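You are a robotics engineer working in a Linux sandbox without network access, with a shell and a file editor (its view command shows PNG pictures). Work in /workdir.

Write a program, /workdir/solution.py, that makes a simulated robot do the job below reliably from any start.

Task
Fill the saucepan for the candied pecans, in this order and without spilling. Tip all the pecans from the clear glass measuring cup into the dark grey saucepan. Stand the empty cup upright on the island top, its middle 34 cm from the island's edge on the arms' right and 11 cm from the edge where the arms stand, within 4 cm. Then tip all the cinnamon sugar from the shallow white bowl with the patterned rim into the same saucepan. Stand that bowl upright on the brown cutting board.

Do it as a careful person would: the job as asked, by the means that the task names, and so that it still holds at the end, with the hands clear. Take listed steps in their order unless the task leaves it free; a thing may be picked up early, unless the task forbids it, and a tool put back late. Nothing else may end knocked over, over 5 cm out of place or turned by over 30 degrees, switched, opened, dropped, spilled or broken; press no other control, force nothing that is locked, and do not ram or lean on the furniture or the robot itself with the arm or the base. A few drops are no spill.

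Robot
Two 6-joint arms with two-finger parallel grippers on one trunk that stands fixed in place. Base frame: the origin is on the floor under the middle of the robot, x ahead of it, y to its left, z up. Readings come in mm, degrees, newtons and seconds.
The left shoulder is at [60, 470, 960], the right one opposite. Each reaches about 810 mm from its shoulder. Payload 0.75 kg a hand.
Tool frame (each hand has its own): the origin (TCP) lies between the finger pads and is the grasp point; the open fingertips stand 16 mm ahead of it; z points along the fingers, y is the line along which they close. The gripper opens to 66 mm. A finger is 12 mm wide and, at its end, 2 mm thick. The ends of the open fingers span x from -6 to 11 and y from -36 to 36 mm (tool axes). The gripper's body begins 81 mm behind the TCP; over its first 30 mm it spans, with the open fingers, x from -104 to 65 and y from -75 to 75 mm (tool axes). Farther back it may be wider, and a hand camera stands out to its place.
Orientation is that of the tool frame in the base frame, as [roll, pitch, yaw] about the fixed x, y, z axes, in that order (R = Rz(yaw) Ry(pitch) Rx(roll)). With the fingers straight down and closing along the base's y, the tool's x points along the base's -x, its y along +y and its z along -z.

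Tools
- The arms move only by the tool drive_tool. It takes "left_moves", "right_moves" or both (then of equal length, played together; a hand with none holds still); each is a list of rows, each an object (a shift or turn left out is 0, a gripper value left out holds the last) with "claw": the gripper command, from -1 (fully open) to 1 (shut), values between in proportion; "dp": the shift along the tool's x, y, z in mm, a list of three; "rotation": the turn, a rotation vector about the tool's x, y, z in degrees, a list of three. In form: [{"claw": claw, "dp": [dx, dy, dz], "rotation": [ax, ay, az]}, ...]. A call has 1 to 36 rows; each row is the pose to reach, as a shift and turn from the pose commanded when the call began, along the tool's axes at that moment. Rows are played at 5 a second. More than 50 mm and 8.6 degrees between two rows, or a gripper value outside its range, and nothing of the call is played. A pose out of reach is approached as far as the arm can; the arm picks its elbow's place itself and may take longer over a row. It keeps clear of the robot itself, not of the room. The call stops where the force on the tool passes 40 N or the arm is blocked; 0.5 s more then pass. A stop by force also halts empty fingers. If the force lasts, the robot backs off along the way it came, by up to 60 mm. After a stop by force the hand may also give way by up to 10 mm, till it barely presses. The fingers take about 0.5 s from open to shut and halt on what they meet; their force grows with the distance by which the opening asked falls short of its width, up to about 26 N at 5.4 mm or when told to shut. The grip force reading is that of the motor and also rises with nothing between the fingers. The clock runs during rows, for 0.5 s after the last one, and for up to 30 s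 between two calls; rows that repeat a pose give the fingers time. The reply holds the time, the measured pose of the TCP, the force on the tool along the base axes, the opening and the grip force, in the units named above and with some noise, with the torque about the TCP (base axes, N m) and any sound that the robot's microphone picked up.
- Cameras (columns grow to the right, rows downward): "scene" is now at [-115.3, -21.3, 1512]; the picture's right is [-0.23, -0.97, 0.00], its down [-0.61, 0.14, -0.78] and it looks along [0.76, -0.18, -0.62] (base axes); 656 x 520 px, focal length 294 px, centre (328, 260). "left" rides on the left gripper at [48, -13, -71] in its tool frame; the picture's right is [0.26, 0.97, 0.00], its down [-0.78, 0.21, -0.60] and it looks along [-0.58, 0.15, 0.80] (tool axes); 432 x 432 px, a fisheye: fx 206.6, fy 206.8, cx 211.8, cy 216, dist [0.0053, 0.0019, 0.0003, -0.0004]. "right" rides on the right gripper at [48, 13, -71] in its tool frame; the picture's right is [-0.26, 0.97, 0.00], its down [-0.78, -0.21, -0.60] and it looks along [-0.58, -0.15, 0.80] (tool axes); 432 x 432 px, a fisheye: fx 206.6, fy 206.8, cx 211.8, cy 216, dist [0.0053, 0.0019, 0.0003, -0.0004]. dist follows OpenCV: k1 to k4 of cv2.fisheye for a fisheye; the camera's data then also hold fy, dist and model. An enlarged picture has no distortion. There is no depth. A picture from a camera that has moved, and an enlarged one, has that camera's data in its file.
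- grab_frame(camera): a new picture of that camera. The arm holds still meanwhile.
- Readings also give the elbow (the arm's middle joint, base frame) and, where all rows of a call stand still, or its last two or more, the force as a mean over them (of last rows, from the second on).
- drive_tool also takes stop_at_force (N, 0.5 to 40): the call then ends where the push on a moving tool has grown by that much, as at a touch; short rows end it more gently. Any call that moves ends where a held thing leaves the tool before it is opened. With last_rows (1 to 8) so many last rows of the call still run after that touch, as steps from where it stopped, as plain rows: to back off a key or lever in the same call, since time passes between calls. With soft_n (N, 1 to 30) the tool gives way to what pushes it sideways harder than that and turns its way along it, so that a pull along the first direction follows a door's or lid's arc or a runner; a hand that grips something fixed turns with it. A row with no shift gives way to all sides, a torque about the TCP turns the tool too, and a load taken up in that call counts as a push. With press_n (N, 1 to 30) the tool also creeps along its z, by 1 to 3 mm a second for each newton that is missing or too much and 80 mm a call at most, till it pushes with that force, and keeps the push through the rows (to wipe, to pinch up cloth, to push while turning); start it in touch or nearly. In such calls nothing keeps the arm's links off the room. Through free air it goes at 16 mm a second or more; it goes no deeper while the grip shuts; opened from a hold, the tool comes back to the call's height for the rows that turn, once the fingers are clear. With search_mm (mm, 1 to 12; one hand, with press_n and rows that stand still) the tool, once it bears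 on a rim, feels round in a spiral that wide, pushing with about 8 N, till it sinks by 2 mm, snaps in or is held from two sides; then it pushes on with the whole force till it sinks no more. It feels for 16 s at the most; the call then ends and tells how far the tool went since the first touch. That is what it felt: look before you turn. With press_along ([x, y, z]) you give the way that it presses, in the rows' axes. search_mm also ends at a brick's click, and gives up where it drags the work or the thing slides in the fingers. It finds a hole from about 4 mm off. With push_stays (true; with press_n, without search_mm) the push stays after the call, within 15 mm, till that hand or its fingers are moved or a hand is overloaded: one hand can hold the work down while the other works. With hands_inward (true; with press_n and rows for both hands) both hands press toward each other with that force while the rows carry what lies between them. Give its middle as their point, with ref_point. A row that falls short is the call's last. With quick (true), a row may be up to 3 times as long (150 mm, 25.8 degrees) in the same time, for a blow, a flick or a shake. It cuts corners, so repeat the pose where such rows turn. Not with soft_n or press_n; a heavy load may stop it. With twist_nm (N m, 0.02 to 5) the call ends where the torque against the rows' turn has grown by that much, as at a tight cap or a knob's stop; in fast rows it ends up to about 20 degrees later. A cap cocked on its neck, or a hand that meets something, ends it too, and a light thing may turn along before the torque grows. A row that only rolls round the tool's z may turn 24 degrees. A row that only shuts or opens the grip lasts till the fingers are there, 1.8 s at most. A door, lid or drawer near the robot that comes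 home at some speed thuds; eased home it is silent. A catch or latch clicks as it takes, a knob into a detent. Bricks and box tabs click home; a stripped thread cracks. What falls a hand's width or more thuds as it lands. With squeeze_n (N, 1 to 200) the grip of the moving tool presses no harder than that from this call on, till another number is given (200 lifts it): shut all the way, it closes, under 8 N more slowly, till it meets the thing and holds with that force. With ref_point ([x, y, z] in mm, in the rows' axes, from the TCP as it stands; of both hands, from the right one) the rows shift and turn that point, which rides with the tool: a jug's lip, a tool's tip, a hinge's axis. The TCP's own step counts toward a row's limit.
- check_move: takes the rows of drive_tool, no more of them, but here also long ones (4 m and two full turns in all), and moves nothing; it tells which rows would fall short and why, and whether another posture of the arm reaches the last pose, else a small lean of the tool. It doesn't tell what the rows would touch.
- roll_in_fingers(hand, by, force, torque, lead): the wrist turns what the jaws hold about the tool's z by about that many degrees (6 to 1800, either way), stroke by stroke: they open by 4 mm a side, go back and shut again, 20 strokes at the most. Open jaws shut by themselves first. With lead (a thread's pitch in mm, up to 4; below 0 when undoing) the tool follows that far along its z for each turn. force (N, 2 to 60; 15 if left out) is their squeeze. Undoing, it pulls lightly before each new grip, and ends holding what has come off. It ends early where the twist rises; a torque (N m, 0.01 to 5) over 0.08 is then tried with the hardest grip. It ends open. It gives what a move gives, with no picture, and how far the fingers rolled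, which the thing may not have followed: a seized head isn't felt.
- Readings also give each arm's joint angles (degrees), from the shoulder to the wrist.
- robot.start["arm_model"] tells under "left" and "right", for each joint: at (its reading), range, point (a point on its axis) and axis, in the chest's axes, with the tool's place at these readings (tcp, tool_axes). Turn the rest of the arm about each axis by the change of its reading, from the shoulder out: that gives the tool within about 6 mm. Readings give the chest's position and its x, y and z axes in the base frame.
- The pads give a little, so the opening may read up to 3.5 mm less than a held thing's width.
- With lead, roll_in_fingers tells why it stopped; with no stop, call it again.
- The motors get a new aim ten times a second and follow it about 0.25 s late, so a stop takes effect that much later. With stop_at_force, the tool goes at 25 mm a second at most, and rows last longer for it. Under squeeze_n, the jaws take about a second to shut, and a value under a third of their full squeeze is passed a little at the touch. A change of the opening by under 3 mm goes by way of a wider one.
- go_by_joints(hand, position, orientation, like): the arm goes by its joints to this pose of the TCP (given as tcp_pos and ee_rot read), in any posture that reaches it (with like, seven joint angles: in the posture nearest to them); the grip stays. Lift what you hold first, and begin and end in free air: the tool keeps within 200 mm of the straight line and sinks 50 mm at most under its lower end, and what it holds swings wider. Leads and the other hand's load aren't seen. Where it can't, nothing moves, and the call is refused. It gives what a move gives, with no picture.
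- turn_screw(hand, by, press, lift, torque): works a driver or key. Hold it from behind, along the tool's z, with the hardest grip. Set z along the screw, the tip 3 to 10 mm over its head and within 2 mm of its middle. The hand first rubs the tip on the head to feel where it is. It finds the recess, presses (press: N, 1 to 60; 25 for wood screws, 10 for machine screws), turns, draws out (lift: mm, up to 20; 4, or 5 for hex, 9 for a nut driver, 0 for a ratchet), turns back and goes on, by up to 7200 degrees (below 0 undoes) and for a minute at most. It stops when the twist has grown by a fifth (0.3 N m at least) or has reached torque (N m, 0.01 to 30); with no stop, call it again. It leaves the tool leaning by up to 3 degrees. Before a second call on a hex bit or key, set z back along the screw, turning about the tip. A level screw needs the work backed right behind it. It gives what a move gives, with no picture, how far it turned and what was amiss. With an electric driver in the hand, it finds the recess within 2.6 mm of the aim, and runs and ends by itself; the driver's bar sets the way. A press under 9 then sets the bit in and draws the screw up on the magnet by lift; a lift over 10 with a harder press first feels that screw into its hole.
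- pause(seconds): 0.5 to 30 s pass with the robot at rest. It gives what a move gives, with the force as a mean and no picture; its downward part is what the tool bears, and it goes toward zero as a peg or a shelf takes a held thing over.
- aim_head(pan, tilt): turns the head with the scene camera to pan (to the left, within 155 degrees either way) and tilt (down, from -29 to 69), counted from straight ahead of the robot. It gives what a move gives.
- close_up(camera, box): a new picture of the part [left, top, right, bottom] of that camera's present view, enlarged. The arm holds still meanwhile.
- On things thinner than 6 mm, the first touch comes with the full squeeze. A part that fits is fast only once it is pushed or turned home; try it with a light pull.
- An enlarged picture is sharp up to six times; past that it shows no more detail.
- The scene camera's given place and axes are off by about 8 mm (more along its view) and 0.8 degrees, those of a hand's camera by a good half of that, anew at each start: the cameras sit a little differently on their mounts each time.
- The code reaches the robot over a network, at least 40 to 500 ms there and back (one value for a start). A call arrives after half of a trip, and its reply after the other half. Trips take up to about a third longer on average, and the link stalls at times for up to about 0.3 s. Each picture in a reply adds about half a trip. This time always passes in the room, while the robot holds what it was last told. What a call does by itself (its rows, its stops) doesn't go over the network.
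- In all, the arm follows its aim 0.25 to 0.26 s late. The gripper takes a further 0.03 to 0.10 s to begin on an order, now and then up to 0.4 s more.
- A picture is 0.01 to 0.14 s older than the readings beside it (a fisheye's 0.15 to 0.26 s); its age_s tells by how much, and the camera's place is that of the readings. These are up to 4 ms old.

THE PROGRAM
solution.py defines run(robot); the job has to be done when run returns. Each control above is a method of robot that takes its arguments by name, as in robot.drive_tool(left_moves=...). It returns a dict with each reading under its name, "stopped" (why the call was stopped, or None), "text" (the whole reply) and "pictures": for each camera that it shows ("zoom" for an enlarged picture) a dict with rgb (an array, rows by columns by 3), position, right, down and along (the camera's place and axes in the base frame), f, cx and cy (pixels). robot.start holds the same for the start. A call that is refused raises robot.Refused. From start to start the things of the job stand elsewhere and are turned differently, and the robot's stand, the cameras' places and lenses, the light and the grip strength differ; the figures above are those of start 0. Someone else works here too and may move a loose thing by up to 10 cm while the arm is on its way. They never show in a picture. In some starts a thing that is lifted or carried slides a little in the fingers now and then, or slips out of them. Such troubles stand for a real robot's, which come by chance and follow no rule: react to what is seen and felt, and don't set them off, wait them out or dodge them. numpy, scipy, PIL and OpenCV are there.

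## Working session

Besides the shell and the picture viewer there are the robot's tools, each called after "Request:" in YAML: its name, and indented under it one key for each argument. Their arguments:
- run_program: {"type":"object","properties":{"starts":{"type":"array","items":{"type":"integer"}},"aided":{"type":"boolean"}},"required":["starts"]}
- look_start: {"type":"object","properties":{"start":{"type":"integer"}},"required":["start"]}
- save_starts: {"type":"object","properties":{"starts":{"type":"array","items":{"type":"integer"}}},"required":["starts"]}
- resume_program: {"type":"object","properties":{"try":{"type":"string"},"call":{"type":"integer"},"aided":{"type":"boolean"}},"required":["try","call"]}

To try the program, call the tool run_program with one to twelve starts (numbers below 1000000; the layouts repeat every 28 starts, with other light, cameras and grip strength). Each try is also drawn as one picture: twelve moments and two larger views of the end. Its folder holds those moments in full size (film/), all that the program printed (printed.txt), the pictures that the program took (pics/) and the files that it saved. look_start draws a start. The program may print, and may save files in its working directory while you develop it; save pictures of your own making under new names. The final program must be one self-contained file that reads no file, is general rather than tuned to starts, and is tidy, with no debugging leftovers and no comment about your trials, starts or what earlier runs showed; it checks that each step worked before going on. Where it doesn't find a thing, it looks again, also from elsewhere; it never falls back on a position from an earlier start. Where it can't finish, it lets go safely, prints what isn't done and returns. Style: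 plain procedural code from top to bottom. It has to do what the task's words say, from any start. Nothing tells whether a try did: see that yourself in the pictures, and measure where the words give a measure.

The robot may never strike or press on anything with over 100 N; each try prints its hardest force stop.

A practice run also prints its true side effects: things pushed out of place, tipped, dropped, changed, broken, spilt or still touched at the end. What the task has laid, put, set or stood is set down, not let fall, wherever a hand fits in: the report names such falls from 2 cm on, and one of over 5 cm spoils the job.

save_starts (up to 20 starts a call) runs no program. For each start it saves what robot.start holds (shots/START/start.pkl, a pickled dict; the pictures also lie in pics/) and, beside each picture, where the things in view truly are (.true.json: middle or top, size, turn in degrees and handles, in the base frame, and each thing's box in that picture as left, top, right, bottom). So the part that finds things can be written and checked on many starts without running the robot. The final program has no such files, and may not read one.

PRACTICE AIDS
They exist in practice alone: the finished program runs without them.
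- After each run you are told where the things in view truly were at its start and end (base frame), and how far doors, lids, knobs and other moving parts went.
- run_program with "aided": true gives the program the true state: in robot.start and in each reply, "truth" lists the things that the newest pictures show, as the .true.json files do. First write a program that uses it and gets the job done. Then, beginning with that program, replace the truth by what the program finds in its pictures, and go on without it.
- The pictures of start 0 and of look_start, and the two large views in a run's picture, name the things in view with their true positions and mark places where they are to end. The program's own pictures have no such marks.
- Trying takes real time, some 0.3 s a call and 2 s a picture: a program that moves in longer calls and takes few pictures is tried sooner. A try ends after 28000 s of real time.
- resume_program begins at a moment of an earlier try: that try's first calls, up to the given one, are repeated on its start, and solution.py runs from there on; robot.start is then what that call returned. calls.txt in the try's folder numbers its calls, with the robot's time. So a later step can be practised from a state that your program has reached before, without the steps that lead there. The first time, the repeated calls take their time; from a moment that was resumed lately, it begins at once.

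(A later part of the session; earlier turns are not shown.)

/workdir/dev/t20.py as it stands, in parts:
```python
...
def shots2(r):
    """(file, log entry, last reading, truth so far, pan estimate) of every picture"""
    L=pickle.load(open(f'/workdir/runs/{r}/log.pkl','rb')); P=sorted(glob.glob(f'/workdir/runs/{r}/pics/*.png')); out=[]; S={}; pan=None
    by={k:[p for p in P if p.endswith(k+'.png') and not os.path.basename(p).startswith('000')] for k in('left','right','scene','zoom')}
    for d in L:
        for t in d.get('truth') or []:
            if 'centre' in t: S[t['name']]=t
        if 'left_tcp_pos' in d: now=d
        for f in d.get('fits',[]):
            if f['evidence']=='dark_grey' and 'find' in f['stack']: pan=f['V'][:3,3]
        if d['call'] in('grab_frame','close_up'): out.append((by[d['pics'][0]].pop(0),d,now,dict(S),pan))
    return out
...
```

Request:
run_program:
  starts: [200,201,202,203,204,205,206,207,208,209,210,211]
  aided: false

```text
start 200: the program ran to its end; ended at 199 s after 108 calls; force stops 0; side effects: none; picture: runs/038_start200/film.png
truly, at the start (base frame, mm): glass measuring cup middle [484.0, -279.0, 961.0], turned -75.0 degrees; saucepan middle [548.0, -53.0, 988.0], turned 0.0 degrees; island top middle [940.0, 327.0, 898.0], turned 90.0 degrees; patterned bowl middle [593.0, 147.0, 946.0], turned -76.0 degrees; small green bowl middle [656.0, -363.0, 949.0], turned 90.0 degrees; sugar spoon middle [656.0, -335.0, 962.0], turned -88.0 degrees
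truly, at the end (base frame, mm): glass measuring cup middle [405.0, -266.0, 961.0], turned -71.0 degrees; saucepan middle [548.0, -53.0, 988.0], turned 0.0 degrees; island top middle [940.0, 327.0, 898.0], turned 90.0 degrees; patterned bowl middle [598.0, 144.0, 946.0], turned -75.0 degrees; cutting board top [572.0, 6.0, 921.0], turned 90.0 degrees; small green bowl middle [656.0, -363.0, 949.0], turned 90.0 degrees; sugar spoon middle [656.0, -335.0, 962.0], turned -88.0 degrees
truly, parts that move: island top drawer slides from 0 (shut) to 390 (open) mm: 0 at the start, 0 to 0 on the way, 0 at the end
Done.

start 201: the program ran to its end; ended at 204 s after 107 calls; force stops 0; side effects: none; picture: runs/038_start201/film.png
truly, at the start (base frame, mm): glass measuring cup middle [484.0, -179.0, 961.0], turned -75.0 degrees; saucepan middle [548.0, 47.0, 988.0], turned 0.0 degrees; island top middle [940.0, 427.0, 898.0], turned 90.0 degrees; patterned bowl middle [543.0, 259.0, 946.0], turned 4.0 degrees
truly, at the end (base frame, mm): glass measuring cup middle [405.0, -189.0, 961.0], turned -83.0 degrees; saucepan middle [548.0, 47.0, 988.0], turned 0.0 degrees; island top middle [940.0, 427.0, 898.0], turned 90.0 degrees; patterned bowl middle [548.0, 248.0, 946.0], turned 5.0 degrees; cutting board top [572.0, 106.0, 921.0], turned 90.0 degrees
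truly, parts that move: island top drawer slides from 0 (shut) to 390 (open) mm: 0 at the start, 0 to 0 on the way, 0 at the end
Done.

start 202: the program ran to its end; ended at 238 s after 107 calls; force stops 0; side effects: none; picture: runs/038_start202/film.png
truly, at the start (base frame, mm): glass measuring cup middle [484.0, -179.0, 961.0], turned -75.0 degrees; saucepan middle [548.0, 47.0, 988.0], turned 0.0 degrees; island top middle [940.0, 427.0, 898.0], turned 90.0 degrees; patterned bowl middle [578.0, 244.0, 946.0], turned -170.0 degrees
truly, at the end (base frame, mm): glass measuring cup middle [403.0, -179.0, 961.0], turned -87.0 degrees; saucepan middle [548.0, 47.0, 988.0], turned 0.0 degrees; island top middle [940.0, 427.0, 898.0], turned 90.0 degrees; patterned bowl middle [582.0, 236.0, 946.0], turned -174.0 degrees; cutting board top [572.0, 106.0, 921.0], turned 90.0 degrees
truly, parts that move: island top drawer slides from 0 (shut) to 390 (open) mm: 0 at the start, 0 to 0 on the way, 0 at the end
Done.

start 203: the program ran to its end; ended at 182 s after 108 calls; force stops 0; side effects: none; picture: runs/038_start203/film.png
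truly, at the start (base frame, mm): glass measuring cup middle [484.0, -179.0, 961.0], turned -75.0 degrees; saucepan middle [548.0, 47.0, 988.0], turned 0.0 degrees; island top middle [940.0, 427.0, 898.0], turned 90.0 degrees; patterned bowl middle [607.0, 241.0, 946.0], turned -92.0 degrees
truly, at the end (base frame, mm): glass measuring cup middle [411.0, -183.0, 961.0], turned -83.0 degrees; saucepan middle [548.0, 47.0, 988.0], turned 0.0 degrees; island top middle [940.0, 427.0, 898.0], turned 90.0 degrees; patterned bowl middle [613.0, 235.0, 946.0], turned -93.0 degrees; cutting board top [572.0, 106.0, 921.0], turned 90.0 degrees
truly, parts that move: island top drawer slides from 0 (shut) to 390 (open) mm: 0 at the start, 0 to 0 on the way, 0 at the end
Done.

start 204: the program ran to its end; ended at 183 s after 107 calls; force stops 0; side effects: none; picture: runs/038_start204/film.png
truly, at the start (base frame, mm): glass measuring cup middle [484.0, -179.0, 961.0], turned -75.0 degrees; saucepan middle [548.0, 47.0, 988.0], turned 0.0 degrees; island top middle [940.0, 427.0, 898.0], turned 90.0 degrees; patterned bowl middle [556.0, 253.0, 946.0], turned 11.0 degrees
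truly, at the end (base frame, mm): glass measuring cup middle [419.0, -177.0, 961.0], turned -78.0 degrees; saucepan middle [548.0, 47.0, 988.0], turned 0.0 degrees; island top middle [940.0, 427.0, 898.0], turned 90.0 degrees; patterned bowl middle [556.0, 246.0, 946.0], turned 10.0 degrees; cutting board top [572.0, 106.0, 921.0], turned 90.0 degrees
truly, parts that move: island top drawer slides from 0 (shut) to 390 (open) mm: 0 at the start, 0 to 0 on the way, 0 at the end
Done.

start 205: the program ran to its end; ended at 185 s after 107 calls; force stops 0; side effects: none; picture: runs/038_start205/film.png
truly, at the start (base frame, mm): glass measuring cup middle [484.0, -179.0, 961.0], turned -75.0 degrees; saucepan middle [548.0, 47.0, 988.0], turned 0.0 degrees; island top middle [940.0, 427.0, 898.0], turned 90.0 degrees; patterned bowl middle [559.0, 261.0, 946.0], turned 175.0 degrees
truly, at the end (base frame, mm): glass measuring cup middle [410.0, -191.0, 961.0], turned -88.0 degrees; saucepan middle [548.0, 47.0, 988.0], turned 0.0 degrees; island top middle [940.0, 427.0, 898.0], turned 90.0 degrees; patterned bowl middle [558.0, 229.0, 946.0], turned 172.0 degrees; cutting board top [572.0, 106.0, 921.0], turned 90.0 degrees
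truly, parts that move: island top drawer slides from 0 (shut) to 390 (open) mm: 0 at the start, 0 to 0 on the way, 0 at the end
Done.

start 206: the program ran to its end; ended at 263 s after 154 calls; force stops 0; side effects: none; picture: runs/038_start206/film.png
truly, at the start (base frame, mm): glass measuring cup middle [534.0, -129.0, 961.0], turned -75.0 degrees; saucepan middle [598.0, 97.0, 988.0], turned 0.0 degrees; island top middle [990.0, 477.0, 898.0], turned 90.0 degrees; patterned bowl middle [542.0, 282.0, 946.0], turned -179.0 degrees
truly, at the end (base frame, mm): glass measuring cup middle [452.0, -111.0, 961.0], turned -76.0 degrees; saucepan middle [598.0, 97.0, 988.0], turned 0.0 degrees; island top middle [990.0, 477.0, 898.0], turned 90.0 degrees; patterned bowl middle [563.0, 297.0, 946.0], turned -178.0 degrees
truly, parts that move: island top drawer slides from 0 (shut) to 390 (open) mm: 0 at the start, 0 to 0 on the way, 0 at the end
Setback: the measuring cup is sliding out of the fingers.
Setback: the measuring cup isn't under the fingers any more.
Done.

start 207: the program ran to its end; ended at 180 s after 107 calls; force stops 0; side effects: none; picture: runs/038_start207/film.png
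truly, at the start (base frame, mm): glass measuring cup middle [484.0, -179.0, 961.0], turned -75.0 degrees; saucepan middle [548.0, 47.0, 988.0], turned 0.0 degrees; island top middle [940.0, 427.0, 898.0], turned 90.0 degrees; patterned bowl middle [529.0, 254.0, 946.0], turned -93.0 degrees
truly, at the end (base frame, mm): glass measuring cup middle [413.0, -185.0, 961.0], turned -81.0 degrees; saucepan middle [548.0, 47.0, 988.0], turned 0.0 degrees; island top middle [940.0, 427.0, 898.0], turned 90.0 degrees; patterned bowl middle [534.0, 249.0, 946.0], turned -95.0 degrees; cutting board top [572.0, 106.0, 921.0], turned 90.0 degrees
truly, parts that move: island top drawer slides from 0 (shut) to 390 (open) mm: 0 at the start, 0 to 0 on the way, 0 at the end
Done.

start 208: the program ran to its end; ended at 173 s after 106 calls; force stops 0; side effects: none; picture: runs/038_start208/film.png
truly, at the start (base frame, mm): glass measuring cup middle [484.0, -179.0, 961.0], turned -75.0 degrees; saucepan middle [548.0, 47.0, 988.0], turned 0.0 degrees; island top middle [940.0, 427.0, 898.0], turned 90.0 degrees; patterned bowl middle [502.0, 251.0, 946.0], turned -87.0 degrees
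truly, at the end (base frame, mm): glass measuring cup middle [406.0, -172.0, 961.0], turned -78.0 degrees; saucepan middle [548.0, 47.0, 988.0], turned 0.0 degrees; island top middle [940.0, 427.0, 898.0], turned 90.0 degrees; patterned bowl middle [500.0, 253.0, 946.0], turned -87.0 degrees
truly, parts that move: island top drawer slides from 0 (shut) to 390 (open) mm: 0 at the start, 0 to 0 on the way, 0 at the end
Done.

start 209: the program ran to its end; ended at 220 s after 110 calls; force stops 0; side effects: none; picture: runs/038_start209/film.png
truly, at the start (base frame, mm): glass measuring cup middle [484.0, -179.0, 961.0], turned -75.0 degrees; saucepan middle [548.0, 47.0, 988.0], turned 0.0 degrees; island top middle [940.0, 427.0, 898.0], turned 90.0 degrees; patterned bowl middle [618.0, 243.0, 946.0], turned -94.0 degrees
truly, at the end (base frame, mm): glass measuring cup middle [407.0, -174.0, 961.0], turned -71.0 degrees; saucepan middle [548.0, 47.0, 988.0], turned 0.0 degrees; island top middle [940.0, 427.0, 898.0], turned 90.0 degrees; patterned bowl middle [625.0, 240.0, 946.0], turned -92.0 degrees; cutting board top [572.0, 106.0, 921.0], turned 90.0 degrees
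truly, parts that move: island top drawer slides from 0 (shut) to 390 (open) mm: 0 at the start, 0 to 0 on the way, 0 at the end
Done.

start 210: the program ran to its end; ended at 196 s after 107 calls; force stops 0; side effects: none; picture: runs/038_start210/film.png
truly, at the start (base frame, mm): glass measuring cup middle [484.0, -179.0, 961.0], turned -75.0 degrees; saucepan middle [548.0, 47.0, 988.0], turned 0.0 degrees; island top middle [940.0, 427.0, 898.0], turned 90.0 degrees; patterned bowl middle [531.0, 266.0, 946.0], turned 6.0 degrees
truly, at the end (base frame, mm): glass measuring cup middle [418.0, -173.0, 961.0], turned -79.0 degrees; saucepan middle [548.0, 47.0, 988.0], turned 0.0 degrees; island top middle [940.0, 427.0, 898.0], turned 90.0 degrees; patterned bowl middle [536.0, 259.0, 946.0], turned 7.0 degrees; cutting board top [572.0, 106.0, 921.0], turned 90.0 degrees
truly, parts that move: island top drawer slides from 0 (shut) to 390 (open) mm: 0 at the start, 0 to 0 on the way, 0 at the end
Done.

start 211: the program ran to its end; ended at 188 s after 106 calls; force stops 0; side effects: none; picture: runs/038_start211/film.png
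truly, at the start (base frame, mm): glass measuring cup middle [484.0, -179.0, 961.0], turned -75.0 degrees; saucepan middle [548.0, 47.0, 988.0], turned 0.0 degrees; island top middle [940.0, 427.0, 898.0], turned 90.0 degrees; patterned bowl middle [507.0, 256.0, 946.0], turned 94.0 degrees
truly, at the end (base frame, mm): glass measuring cup middle [406.0, -178.0, 961.0], turned -82.0 degrees; saucepan middle [548.0, 47.0, 988.0], turned 0.0 degrees; island top middle [940.0, 427.0, 898.0], turned 90.0 degrees; patterned bowl middle [515.0, 264.0, 946.0], turned 99.0 degrees
truly, parts that move: island top drawer slides from 0 (shut) to 390 (open) mm: 0 at the start, 0 to 0 on the way, 0 at the end
Done.
```

```bash
cd /workdir; ls runs/038_start200 runs/038_start200/film; cat dev/ends.py; cat dev/goal.py; python3 -c "
from PIL import Image
import glob
for f in sorted(glob.glob('runs/038_start200/film/*'))[-4:]: print(f, Image.open(f).size if f.endswith(('png','jpg')) else '')
print(Image.open('runs/038_start200/film.png').size)"; cat runs/038_start206/calls.txt | cut -c1-150 | head -70
```

```text
runs/038_start200:
calls.txt
film
film.png
pics
printed.txt
solution.py

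runs/038_start200/film:
00_0s.png
01_7s.png
02_18s.png
03_36s.png
04_63s.png
05_85s.png
06_96s.png
07_107s.png
08_131s.png
09_159s.png
10_179s.png
11_199s.png
from data import *
import sys
ims=[];L=[]
for r in sorted([os.path.basename(p) for p in glob.glob(f'/workdir/runs/{sys.argv[1]}_*')],key=lambda r:int(r.split('start')[1])):
    P=sorted(glob.glob(f'/workdir/runs/{r}/pics/*_scene.png'))[-1]; c=ds.cam(P)
    Z=sorted(glob.glob(f'/workdir/runs/{r}/pics/*_zoom.png'))[-1]
    u=project(c,[520,30,950]).astype(int); k=c['f']/290
    ims+=[c['rgb'][int(u[1]-60*k):int(u[1]+60*k),int(u[0]-125*k):int(u[0]+125*k)]]; L+=[r]
ims=[cv2.resize(i,(625,300),interpolation=cv2.INTER_CUBIC) for i in ims]
sheet(ims,3,300,labels=L)
import sys,os
sys.argv=[sys.argv[0]]+sys.argv[1:]
exec(open('/workdir/dev/lg.py').read().split("if __name__")[0])
SH={4:(0,-100),16:(0,-100),19:(0,-100),26:(0,-100),10:(50,50),17:(0,50),20:(50,-50)}
rows=[]
for r in sorted([os.path.basename(p) for a in sys.argv[1:] for p in glob.glob(f'/workdir/runs/{a}_*')],key=lambda r:int(r.split('start')[1])):
    L=load(r); n=int(r.split('start')[1]); goal=np.array([410,-180])+SH.get(n%28,(0,0)); S={}; out={}
    for d in L:
        for t in d.get('truth') or []:
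            if 'centre' in t: S[t['name']]=t
        c=S.get('glass measuring cup')
        for f in d.get('fits',[]):
            if f['evidence']=='pale_stone': out.setdefault('lm',[]).append((carried(f['V'],[110,340,0])[:2]-goal).round().astype(int).tolist())
            if f['evidence']=='glass_edges' and 'check_placed' in f['stack']: out['head']=(f['V'][:2,3]+14*f['V'][:2,0]-c['centre'][:2]).round().astype(int).tolist(); out['end']=(np.array(c['centre'][:2])-goal).astype(int).tolist(); out['yaw']=c['yaw']
            if f['evidence']=='glass_edges' and 'see_vessel' in f['stack']: out['hand']=(f['V'][:2,3]+18*f['V'][:2,0]-c['centre'][:2]).round().astype(int).tolist()
            if f['evidence']=='dark_grey' and 'find' in f['stack']: out.setdefault('pan',[]).append((f['V'][:2,3]-np.array(S['saucepan']['centre'][:2])+[88.5,0]).round().astype(int).tolist())
        if 'withdraw' in d['stack'] and 'rel' not in out and 'let_go' not in d['stack']: out['rel']=(np.array(c['centre'][:2])-goal).astype(int).tolist()
    print(r,out); rows.append(out['end'])
rows=np.array(rows); print(rows.mean(0).round(1),rows.std(0).round(1),np.linalg.norm(rows,axis=1).max().round())
runs/038_start200/film/08_131s.png (640, 400)
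runs/038_start200/film/09_159s.png (640, 400)
runs/038_start200/film/10_179s.png (640, 400)
runs/038_start200/film/11_199s.png (640, 400)
(1280, 1000)
1 1.4 s aim_head
2 1.6 s grab_frame
3 2.0 s grab_frame
4 2.8 s close_up
5 6.4 s drive_tool
6 6.7 s grab_frame
7 7.5 s close_up
8 9.7 s drive_tool
9 10.0 s grab_frame
10 11.6 s drive_tool
11 13.1 s drive_tool
12 14.5 s drive_tool
13 16.2 s drive_tool
14 16.5 s grab_frame
15 18.5 s drive_tool
16 18.7 s grab_frame
17 21.1 s drive_tool
18 21.3 s grab_frame
19 23.4 s drive_tool
20 23.7 s grab_frame
21 25.7 s drive_tool
22 25.9 s grab_frame
23 26.8 s close_up
24 31.3 s drive_tool
25 31.5 s grab_frame
26 36.0 s drive_tool
27 36.3 s grab_frame
28 37.1 s close_up
29 38.1 s close_up
30 44.9 s drive_tool
31 45.1 s close_up
32 53.8 s drive_tool
33 61.7 s drive_tool
34 63.5 s drive_tool
35 66.0 s drive_tool
36 67.7 s pause
37 72.5 s drive_tool
38 73.8 s drive_tool
39 79.8 s drive_tool
40 81.6 s drive_tool
41 86.0 s drive_tool
42 86.2 s grab_frame
43 88.7 s drive_tool
44 88.9 s grab_frame
45 90.6 s drive_tool
46 91.8 s drive_tool
47 92.9 s drive_tool
48 94.1 s drive_tool
49 95.2 s drive_tool
50 96.2 s drive_tool
51 98.8 s drive_tool
52 100.3 s drive_tool
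53 101.9 s drive_tool
54 103.0 s drive_tool
55 106.2 s drive_tool
56 106.4 s grab_frame
57 107.3 s close_up
58 111.3 s drive_tool
59 111.6 s grab_frame
60 112.6 s close_up
61 114.9 s drive_tool
62 115.2 s grab_frame
63 116.7 s drive_tool
64 118.2 s drive_tool
65 119.8 s drive_tool
66 121.3 s drive_tool
67 122.6 s drive_tool
68 125.8 s drive_tool
69 126.0 s grab_frame
70 126.9 s close_up
```

View /workdir/runs/038_start206/film.png

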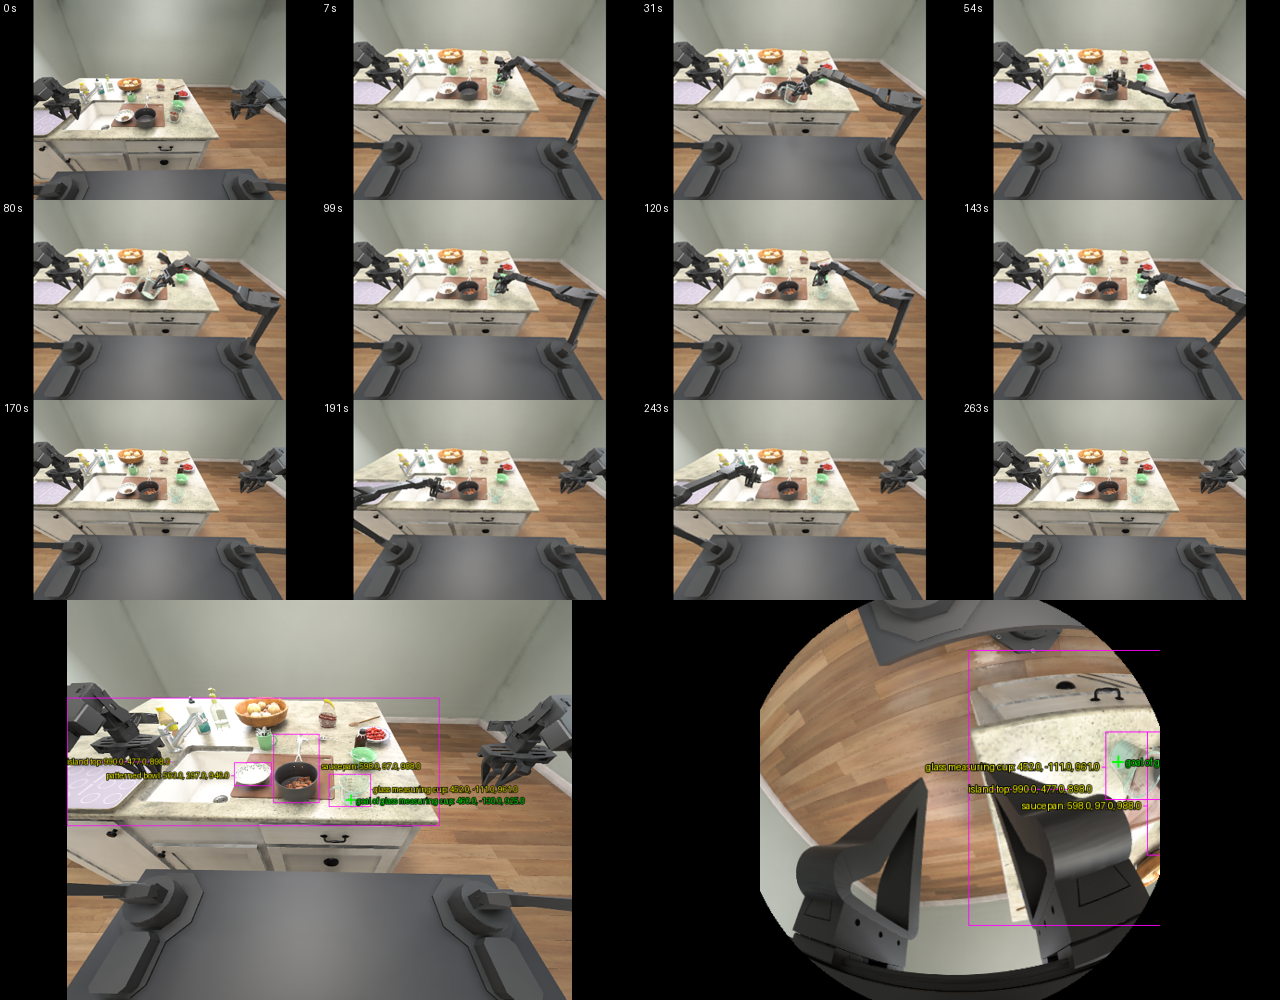

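```bash
cd /workdir/dev; cat > endz.py <<'EOF'
"""endz.py NNN [a b]: per try: the zoom after the cup is stood down, the last zoom, and the last wide view"""
import glob,sys,os,cv2,json,numpy as np
runs=sorted(glob.glob(f'/workdir/runs/{sys.argv[1]}_*'),key=lambda r:int(r.split('start')[-1]))
if len(sys.argv)>2: runs=runs[int(sys.argv[2]):int(sys.argv[3])]
tiles=[]
for r in runs:
    P=sorted(glob.glob(r+'/pics/*.png')); n=lambda p:int(os.path.basename(p)[:3])
    firstleft=min([n(p) for p in P if p.endswith('left.png') and n(p)>0] or [999])
    Z=[p for p in P if p.endswith('zoom.png')]
    before=[p for p in Z if n(p)<firstleft]
    ims=[cv2.imread(before[-2]),cv2.imread(Z[-1])]
    ims=[cv2.resize(i,(420,333),interpolation=cv2.INTER_AREA) for i in ims]
    t=np.hstack(ims); cv2.putText(t,r.split('start')[-1],(5,22),0,0.7,(0,0,255),2); tiles.append(t)
while len(tiles)%2: tiles.append(0*tiles[0])
cv2.imwrite('m.png',np.vstack([np.hstack(tiles[i:i+2]) for i in range(0,len(tiles),2)]))
EOF
python3 endz.py 038 0 6; cp m.png m0.png; python3 endz.py 038 6 12; cp m.png m1.png
```

```text
(no output)
```

View /workdir/dev/m0.png

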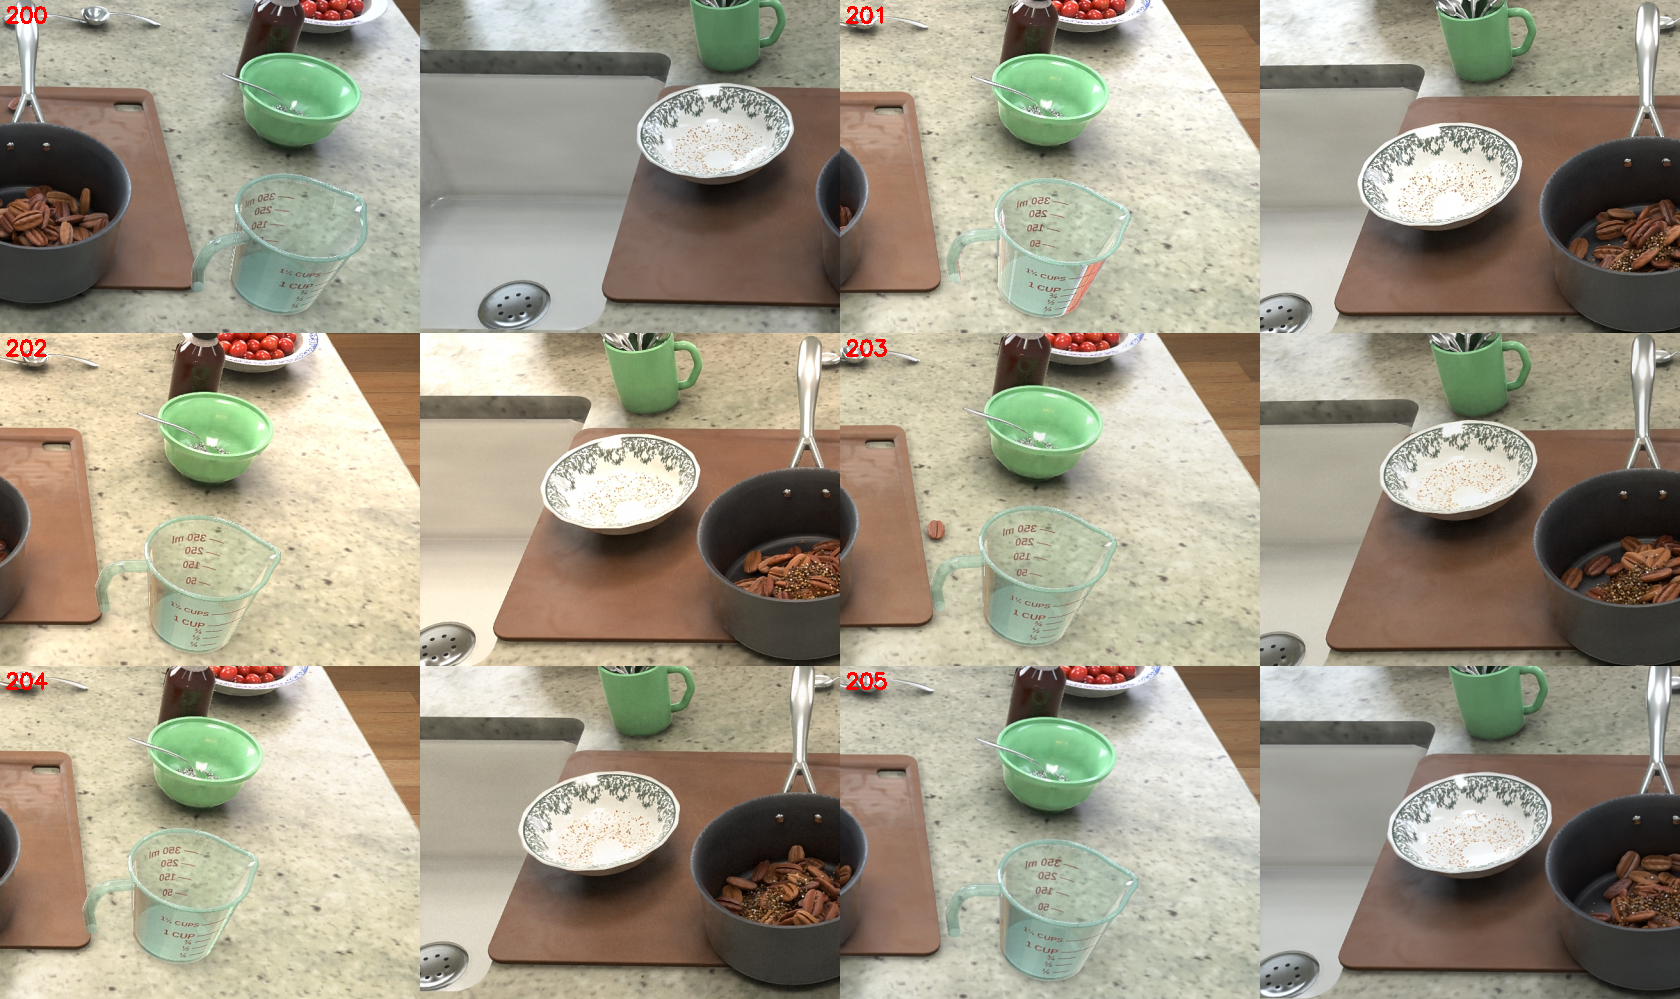

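View /workdir/dev/m1.png

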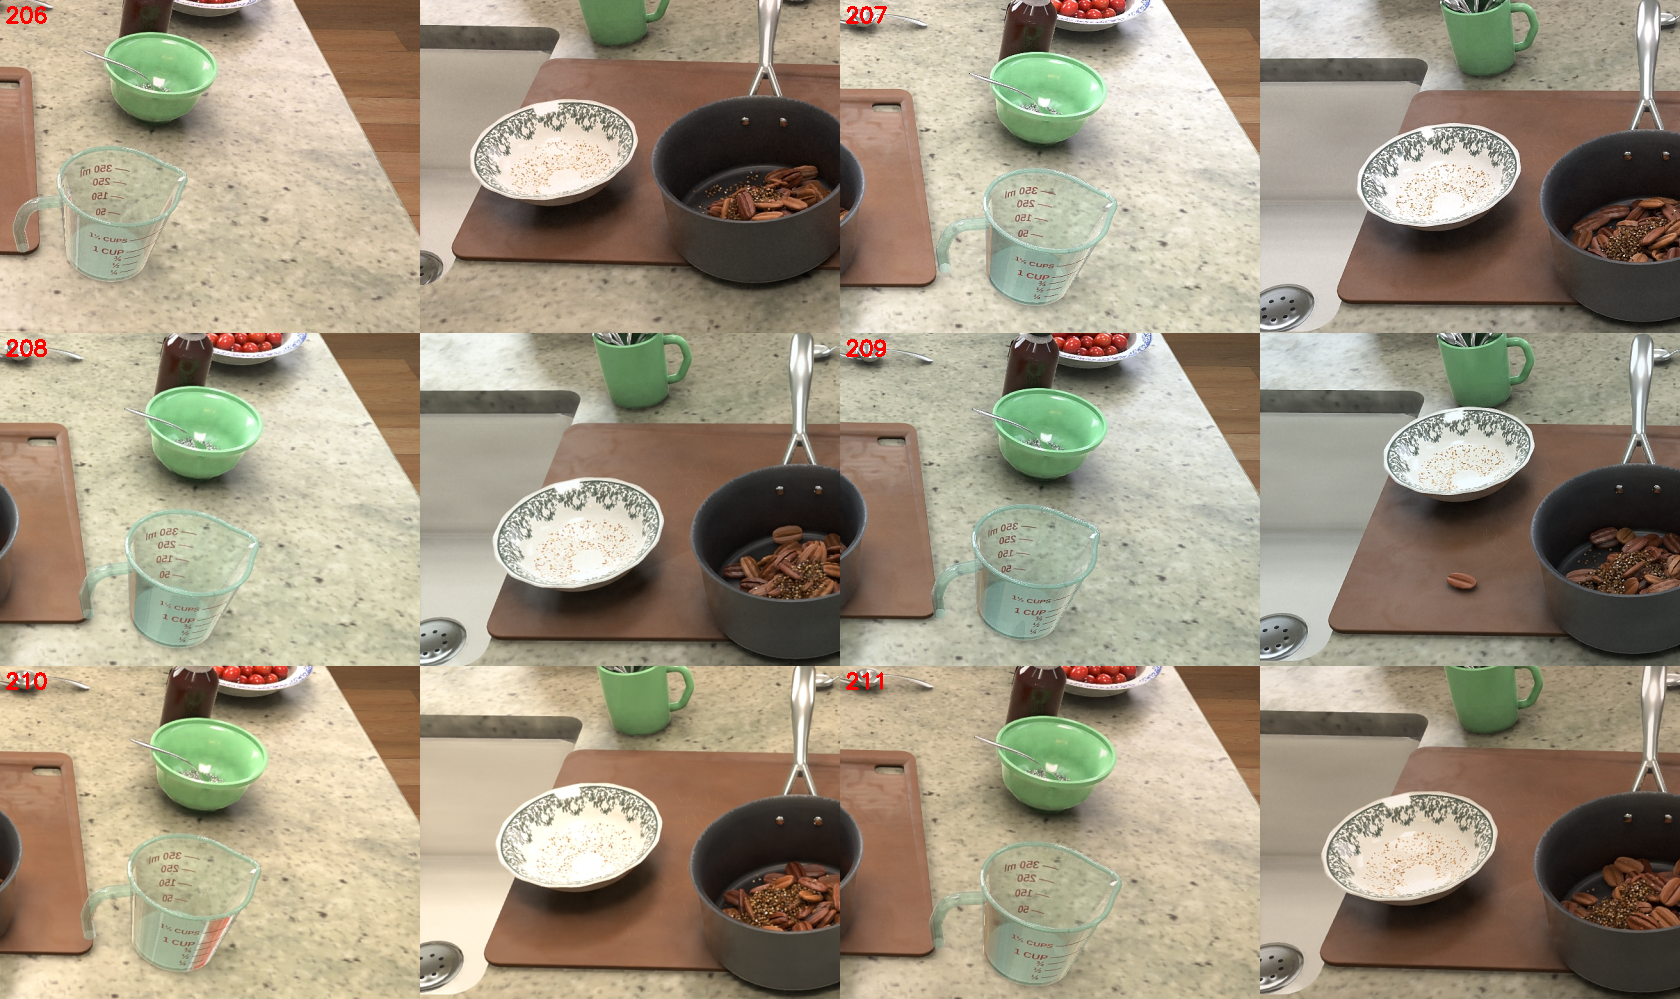

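```bash
cd /workdir; ls runs/038_start200/pics | grep -v json | tr '\n' ' '
```

```text
000_left.png 000_right.png 000_scene.png 002_scene.png 003_scene.png 004_zoom.png 006_right.png 007_zoom.png 010_right.png 016_right.png 019_right.png 021_right.png 023_right.png 026_right.png 027_zoom.png 030_right.png 033_right.png 034_zoom.png 035_zoom.png 038_zoom.png 054_right.png 055_right.png 071_scene.png 072_zoom.png 073_scene.png 074_zoom.png 076_left.png 079_left.png 085_left.png 087_left.png 089_left.png 092_left.png 094_left.png 095_zoom.png 098_left.png 100_left.png 101_zoom.png 116_left.png 117_left.png 131_scene.png 132_zoom.png 
```

```bash
cd /workdir/dev; cat > pourz.py <<'EOF'
"""pourz.py RUN...: the zooms at 60 and 92 degrees, the hand picture before and after the cup's pour"""
import glob,sys,os,cv2,numpy as np
rows=[]
for r in sys.argv[1:]:
    P=sorted(glob.glob(f'/workdir/runs/{r}/pics/*.png')); n=lambda p:int(os.path.basename(p)[:3])
    calls=[l.split() for l in open(f'/workdir/runs/{r}/calls.txt')]
    pz=[int(c[0]) for c in calls if c[-1]=='pause'][0]
    Z=[p for p in P if p.endswith('zoom.png') and n(p)<pz][-2:]
    H=[p for p in P if p.endswith('right.png') and n(p)<pz][-1:]
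    ims=[cv2.imread(p) for p in Z+H]
    ims=[cv2.resize(i,(int(i.shape[1]*440/i.shape[0]),440)) for i in ims]
    t=np.hstack(ims); cv2.putText(t,r,(5,22),0,0.7,(0,0,255),2); rows.append(t)
w=min(t.shape[1] for t in rows)
cv2.imwrite('m.png',np.vstack([t[:,:w] for t in rows]))
EOF
python3 pourz.py 038_start200 038_start203 038_start209
```

```text
(no output)
```

View /workdir/dev/m.png

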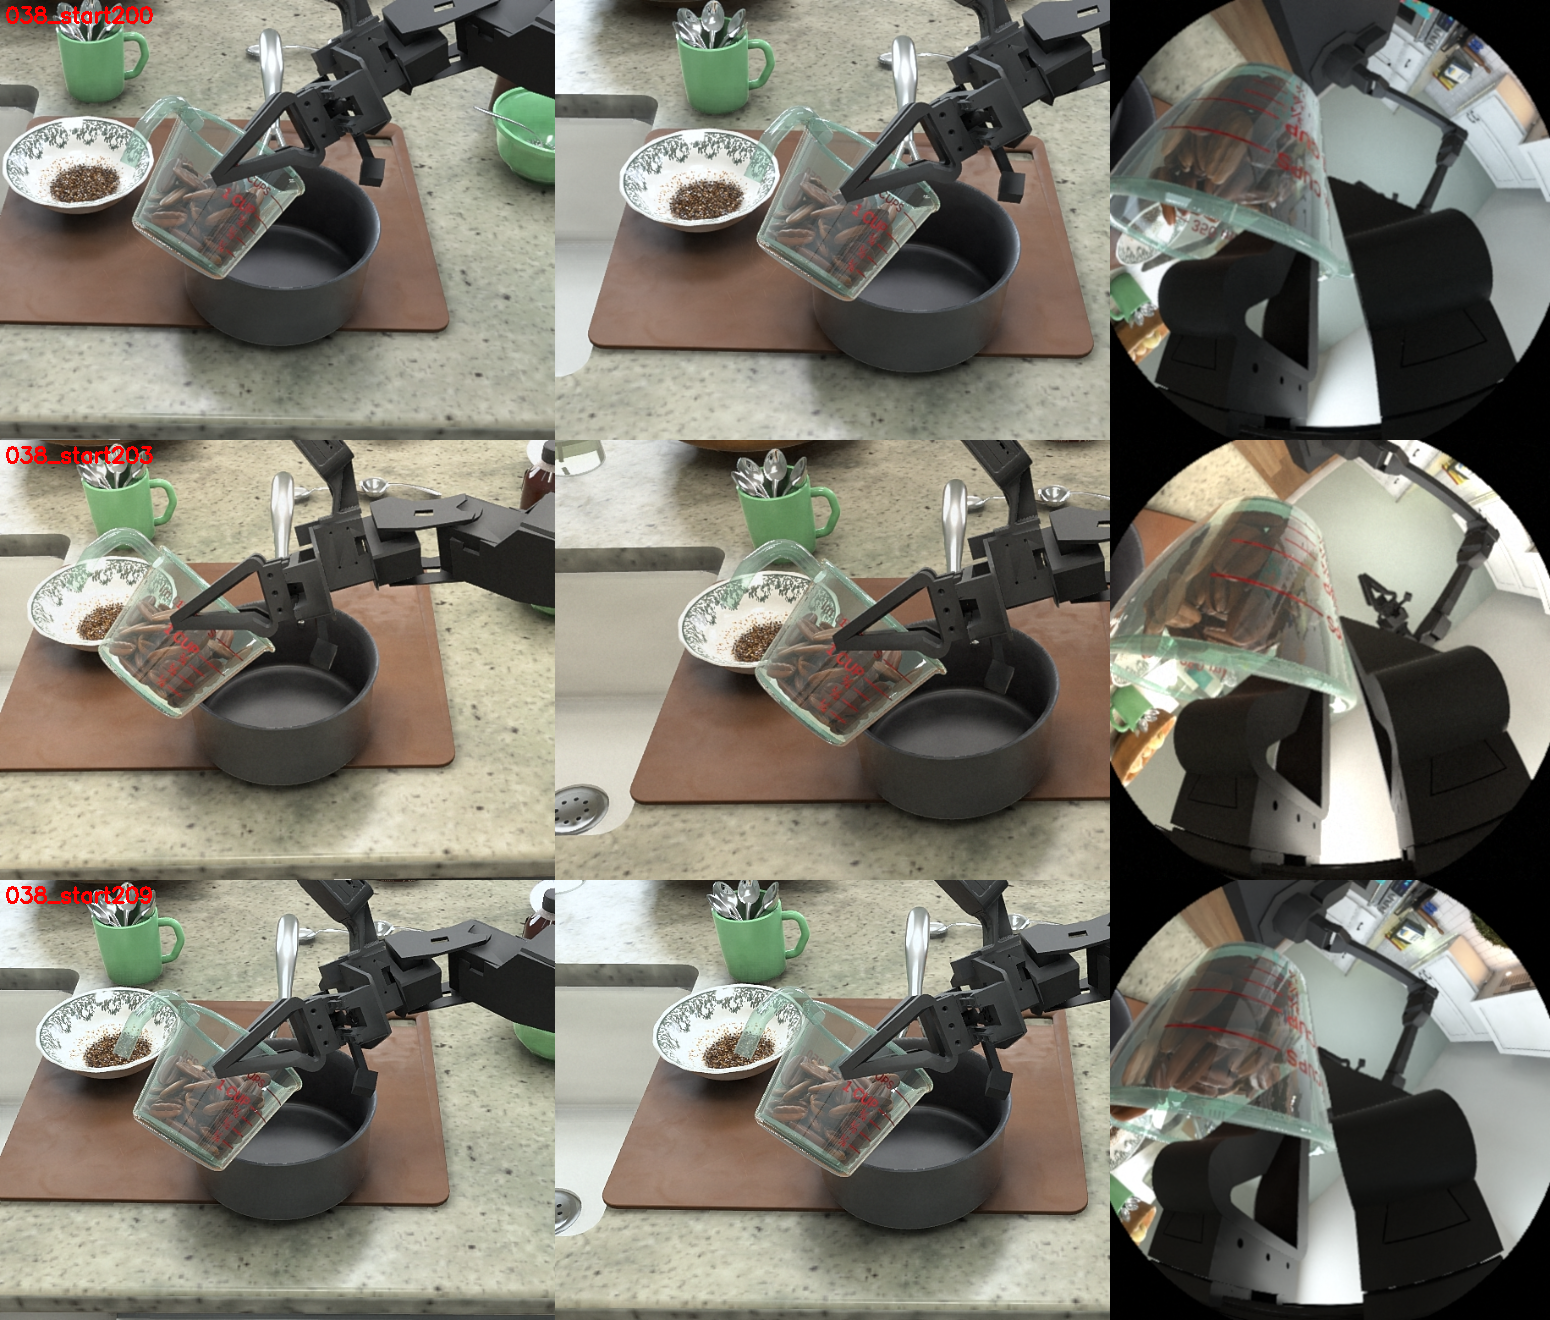

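```bash
cd /workdir; for s in 200 203 209; do echo $s; sed -n 26,46p runs/038_start$s/calls.txt | awk '{printf "%s:%s:%s ", $1,$2,substr($4,1,5)}'; echo; ls runs/038_start$s/pics | grep zoom.png | tr '\n' ' '; ls runs/038_start$s/film | tr '\n' ' '; echo; done; cp solution.py dev/final_038.py; cp -r src dev/src_038
cat > solution.py <<'EOF'
def run(robot):
    robot.close_up(camera='scene', box=[218, 150, 438, 325])
    robot.grab_frame(camera='right')
    robot.grab_frame(camera='left')
EOF
```

```text
200
26:36.3:drive 27:36.6:grab_ 28:37.4:close 29:38.8:close 30:46.7:drive 31:46.9:close 32:55.5:drive 33:63.5:drive 34:65.4:drive 35:68.8:drive 36:70.5:pause 37:71.5:drive 38:72.8:drive 39:80.0:drive 40:81.0:drive 41:85.1:drive 42:85.3:grab_ 43:86.2:grab_ 44:88.1:drive 45:90.3:drive 46:91.5:drive 
004_zoom.png 007_zoom.png 027_zoom.png 034_zoom.png 035_zoom.png 038_zoom.png 072_zoom.png 074_zoom.png 095_zoom.png 101_zoom.png 132_zoom.png 00_0s.png 01_7s.png 02_18s.png 03_36s.png 04_63s.png 05_85s.png 06_96s.png 07_107s.png 08_131s.png 09_159s.png 10_179s.png 11_199s.png 
203
26:33.4:drive 27:33.5:grab_ 28:34.1:close 29:35.0:close 30:41.2:drive 31:41.3:close 32:49.8:drive 33:57.6:drive 34:59.4:drive 35:61.6:drive 36:63.2:pause 37:65.4:drive 38:66.6:drive 39:72.7:drive 40:73.5:drive 41:77.9:drive 42:78.0:grab_ 43:78.7:grab_ 44:80.3:drive 45:82.1:drive 46:83.0:drive 
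004_zoom.png 007_zoom.png 026_zoom.png 033_zoom.png 034_zoom.png 037_zoom.png 072_zoom.png 074_zoom.png 095_zoom.png 101_zoom.png 131_zoom.png 00_0s.png 01_8s.png 02_20s.png 03_41s.png 04_63s.png 05_78s.png 06_96s.png 07_97s.png 08_118s.png 09_145s.png 10_165s.png 11_182s.png 
209
26:40.4:drive 27:40.8:grab_ 28:41.8:close 29:43.5:close 30:50.5:drive 31:50.9:close 32:59.6:drive 33:67.6:drive 34:69.3:drive 35:72.0:drive 36:73.9:pause 37:76.4:drive 38:77.9:drive 39:84.3:drive 40:85.4:drive 41:89.7:drive 42:90.1:grab_ 43:91.2:grab_ 44:93.4:drive 45:95.7:drive 46:97.0:drive 
004_zoom.png 008_zoom.png 027_zoom.png 034_zoom.png 035_zoom.png 038_zoom.png 072_zoom.png 074_zoom.png 096_zoom.png 103_zoom.png 135_zoom.png 00_0s.png 01_8s.png 02_25s.png 03_40s.png 04_68s.png 05_90s.png 06_108s.png 07_123s.png 08_147s.png 09_164s.png 10_200s.png 11_220s.png 
```

Request:
resume_program:
  try: "038_start209"
  call: 32
  aided: true

```text
start 209: the program ran to its end; ended at 61 s after 3 calls; force stops 0; side effects: measuring cup tipped; measuring cup is still touched; picture: runs/039_start209/film.png
truly, at the start (base frame, mm): glass measuring cup middle [484.0, -179.0, 961.0], turned -75.0 degrees; saucepan middle [548.0, 47.0, 988.0], turned 0.0 degrees; island top middle [940.0, 427.0, 898.0], turned 90.0 degrees; patterned bowl middle [618.0, 243.0, 946.0], turned -94.0 degrees
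truly, at the end (base frame, mm): glass measuring cup middle [428.0, 105.0, 1090.0], turned -156.0 degrees; saucepan middle [548.0, 47.0, 988.0], turned 0.0 degrees; island top middle [940.0, 427.0, 898.0], turned 90.0 degrees; patterned bowl middle [618.0, 243.0, 946.0], turned -94.0 degrees; cutting board middle [572.0, 106.0, 918.0], turned 89.0 degrees; island top drawer middle [504.0, -120.0, 752.0], slid to 0.0 (shut 0.0, open 390.0); sugar spoon middle [656.0, -235.0, 962.0], turned -88.0 degrees; tasting spoon middle [814.0, 248.0, 972.0], turned -112.0 degrees; small green bowl middle [656.0, -263.0, 949.0], turned 90.0 degrees; tasting spoon middle [807.0, 259.0, 971.0], turned 101.0 degrees; tasting spoon middle [816.0, 252.0, 971.0], turned -63.0 degrees; green mug middle [812.0, 240.0, 958.0], turned -84.0 degrees
truly, parts that move: island top drawer slides from 0 (shut) to 390 (open) mm: 0 at the start, 0 to 0 on the way, 0 at the end
```

Request:
resume_program:
  try: "038_start209"
  call: 34
  aided: true

```text
start 209: the program ran to its end; ended at 71 s after 3 calls; force stops 0; side effects: measuring cup tipped; measuring cup is still touched; picture: runs/040_start209/film.png
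truly, at the start (base frame, mm): glass measuring cup middle [484.0, -179.0, 961.0], turned -75.0 degrees; saucepan middle [548.0, 47.0, 988.0], turned 0.0 degrees; island top middle [940.0, 427.0, 898.0], turned 90.0 degrees; patterned bowl middle [618.0, 243.0, 946.0], turned -94.0 degrees
truly, at the end (base frame, mm): glass measuring cup middle [455.0, 86.0, 1130.0], turned -174.0 degrees; saucepan middle [548.0, 47.0, 988.0], turned 0.0 degrees; island top middle [940.0, 427.0, 898.0], turned 90.0 degrees; patterned bowl middle [618.0, 243.0, 946.0], turned -94.0 degrees; cutting board middle [572.0, 106.0, 918.0], turned 89.0 degrees; sugar spoon middle [656.0, -235.0, 962.0], turned -88.0 degrees; small green bowl middle [656.0, -263.0, 949.0], turned 90.0 degrees; tasting spoon middle [814.0, 248.0, 972.0], turned -112.0 degrees; island top drawer middle [504.0, -120.0, 752.0], slid to 0.0 (shut 0.0, open 390.0); tasting spoon middle [816.0, 252.0, 971.0], turned -63.0 degrees; tasting spoon middle [807.0, 259.0, 971.0], turned 101.0 degrees; bottle cap middle [767.0, -262.0, 1044.0], turned 98.0 degrees; green mug middle [812.0, 240.0, 958.0], turned -84.0 degrees
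truly, parts that move: island top drawer slides from 0 (shut) to 390 (open) mm: 0 at the start, 0 to 0 on the way, 0 at the end
```

Request:
resume_program:
  try: "038_start203"
  call: 32
  aided: true

```text
start 203: the program ran to its end; ended at 50 s after 3 calls; force stops 0; side effects: measuring cup tipped; measuring cup is still touched; measuring cup does not stay where it was left; picture: runs/041_start203/film.png
truly, at the start (base frame, mm): glass measuring cup middle [484.0, -179.0, 961.0], turned -75.0 degrees; saucepan middle [548.0, 47.0, 988.0], turned 0.0 degrees; island top middle [940.0, 427.0, 898.0], turned 90.0 degrees; patterned bowl middle [607.0, 241.0, 946.0], turned -92.0 degrees
truly, at the end (base frame, mm): glass measuring cup middle [424.0, 107.0, 1091.0], turned -150.0 degrees; saucepan middle [548.0, 47.0, 988.0], turned 0.0 degrees; island top middle [940.0, 427.0, 898.0], turned 90.0 degrees; patterned bowl middle [607.0, 241.0, 946.0], turned -92.0 degrees; cutting board middle [572.0, 106.0, 918.0], turned 89.0 degrees; island top drawer middle [504.0, -120.0, 752.0], slid to 0.0 (shut 0.0, open 390.0); tasting spoon middle [814.0, 248.0, 972.0], turned -112.0 degrees; small green bowl middle [656.0, -263.0, 949.0], turned 90.0 degrees; tasting spoon middle [807.0, 259.0, 971.0], turned 101.0 degrees; tasting spoon middle [816.0, 252.0, 971.0], turned -63.0 degrees
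truly, parts that move: island top drawer slides from 0 (shut) to 390 (open) mm: 0 at the start, 0 to 0 on the way, 0 at the end
```

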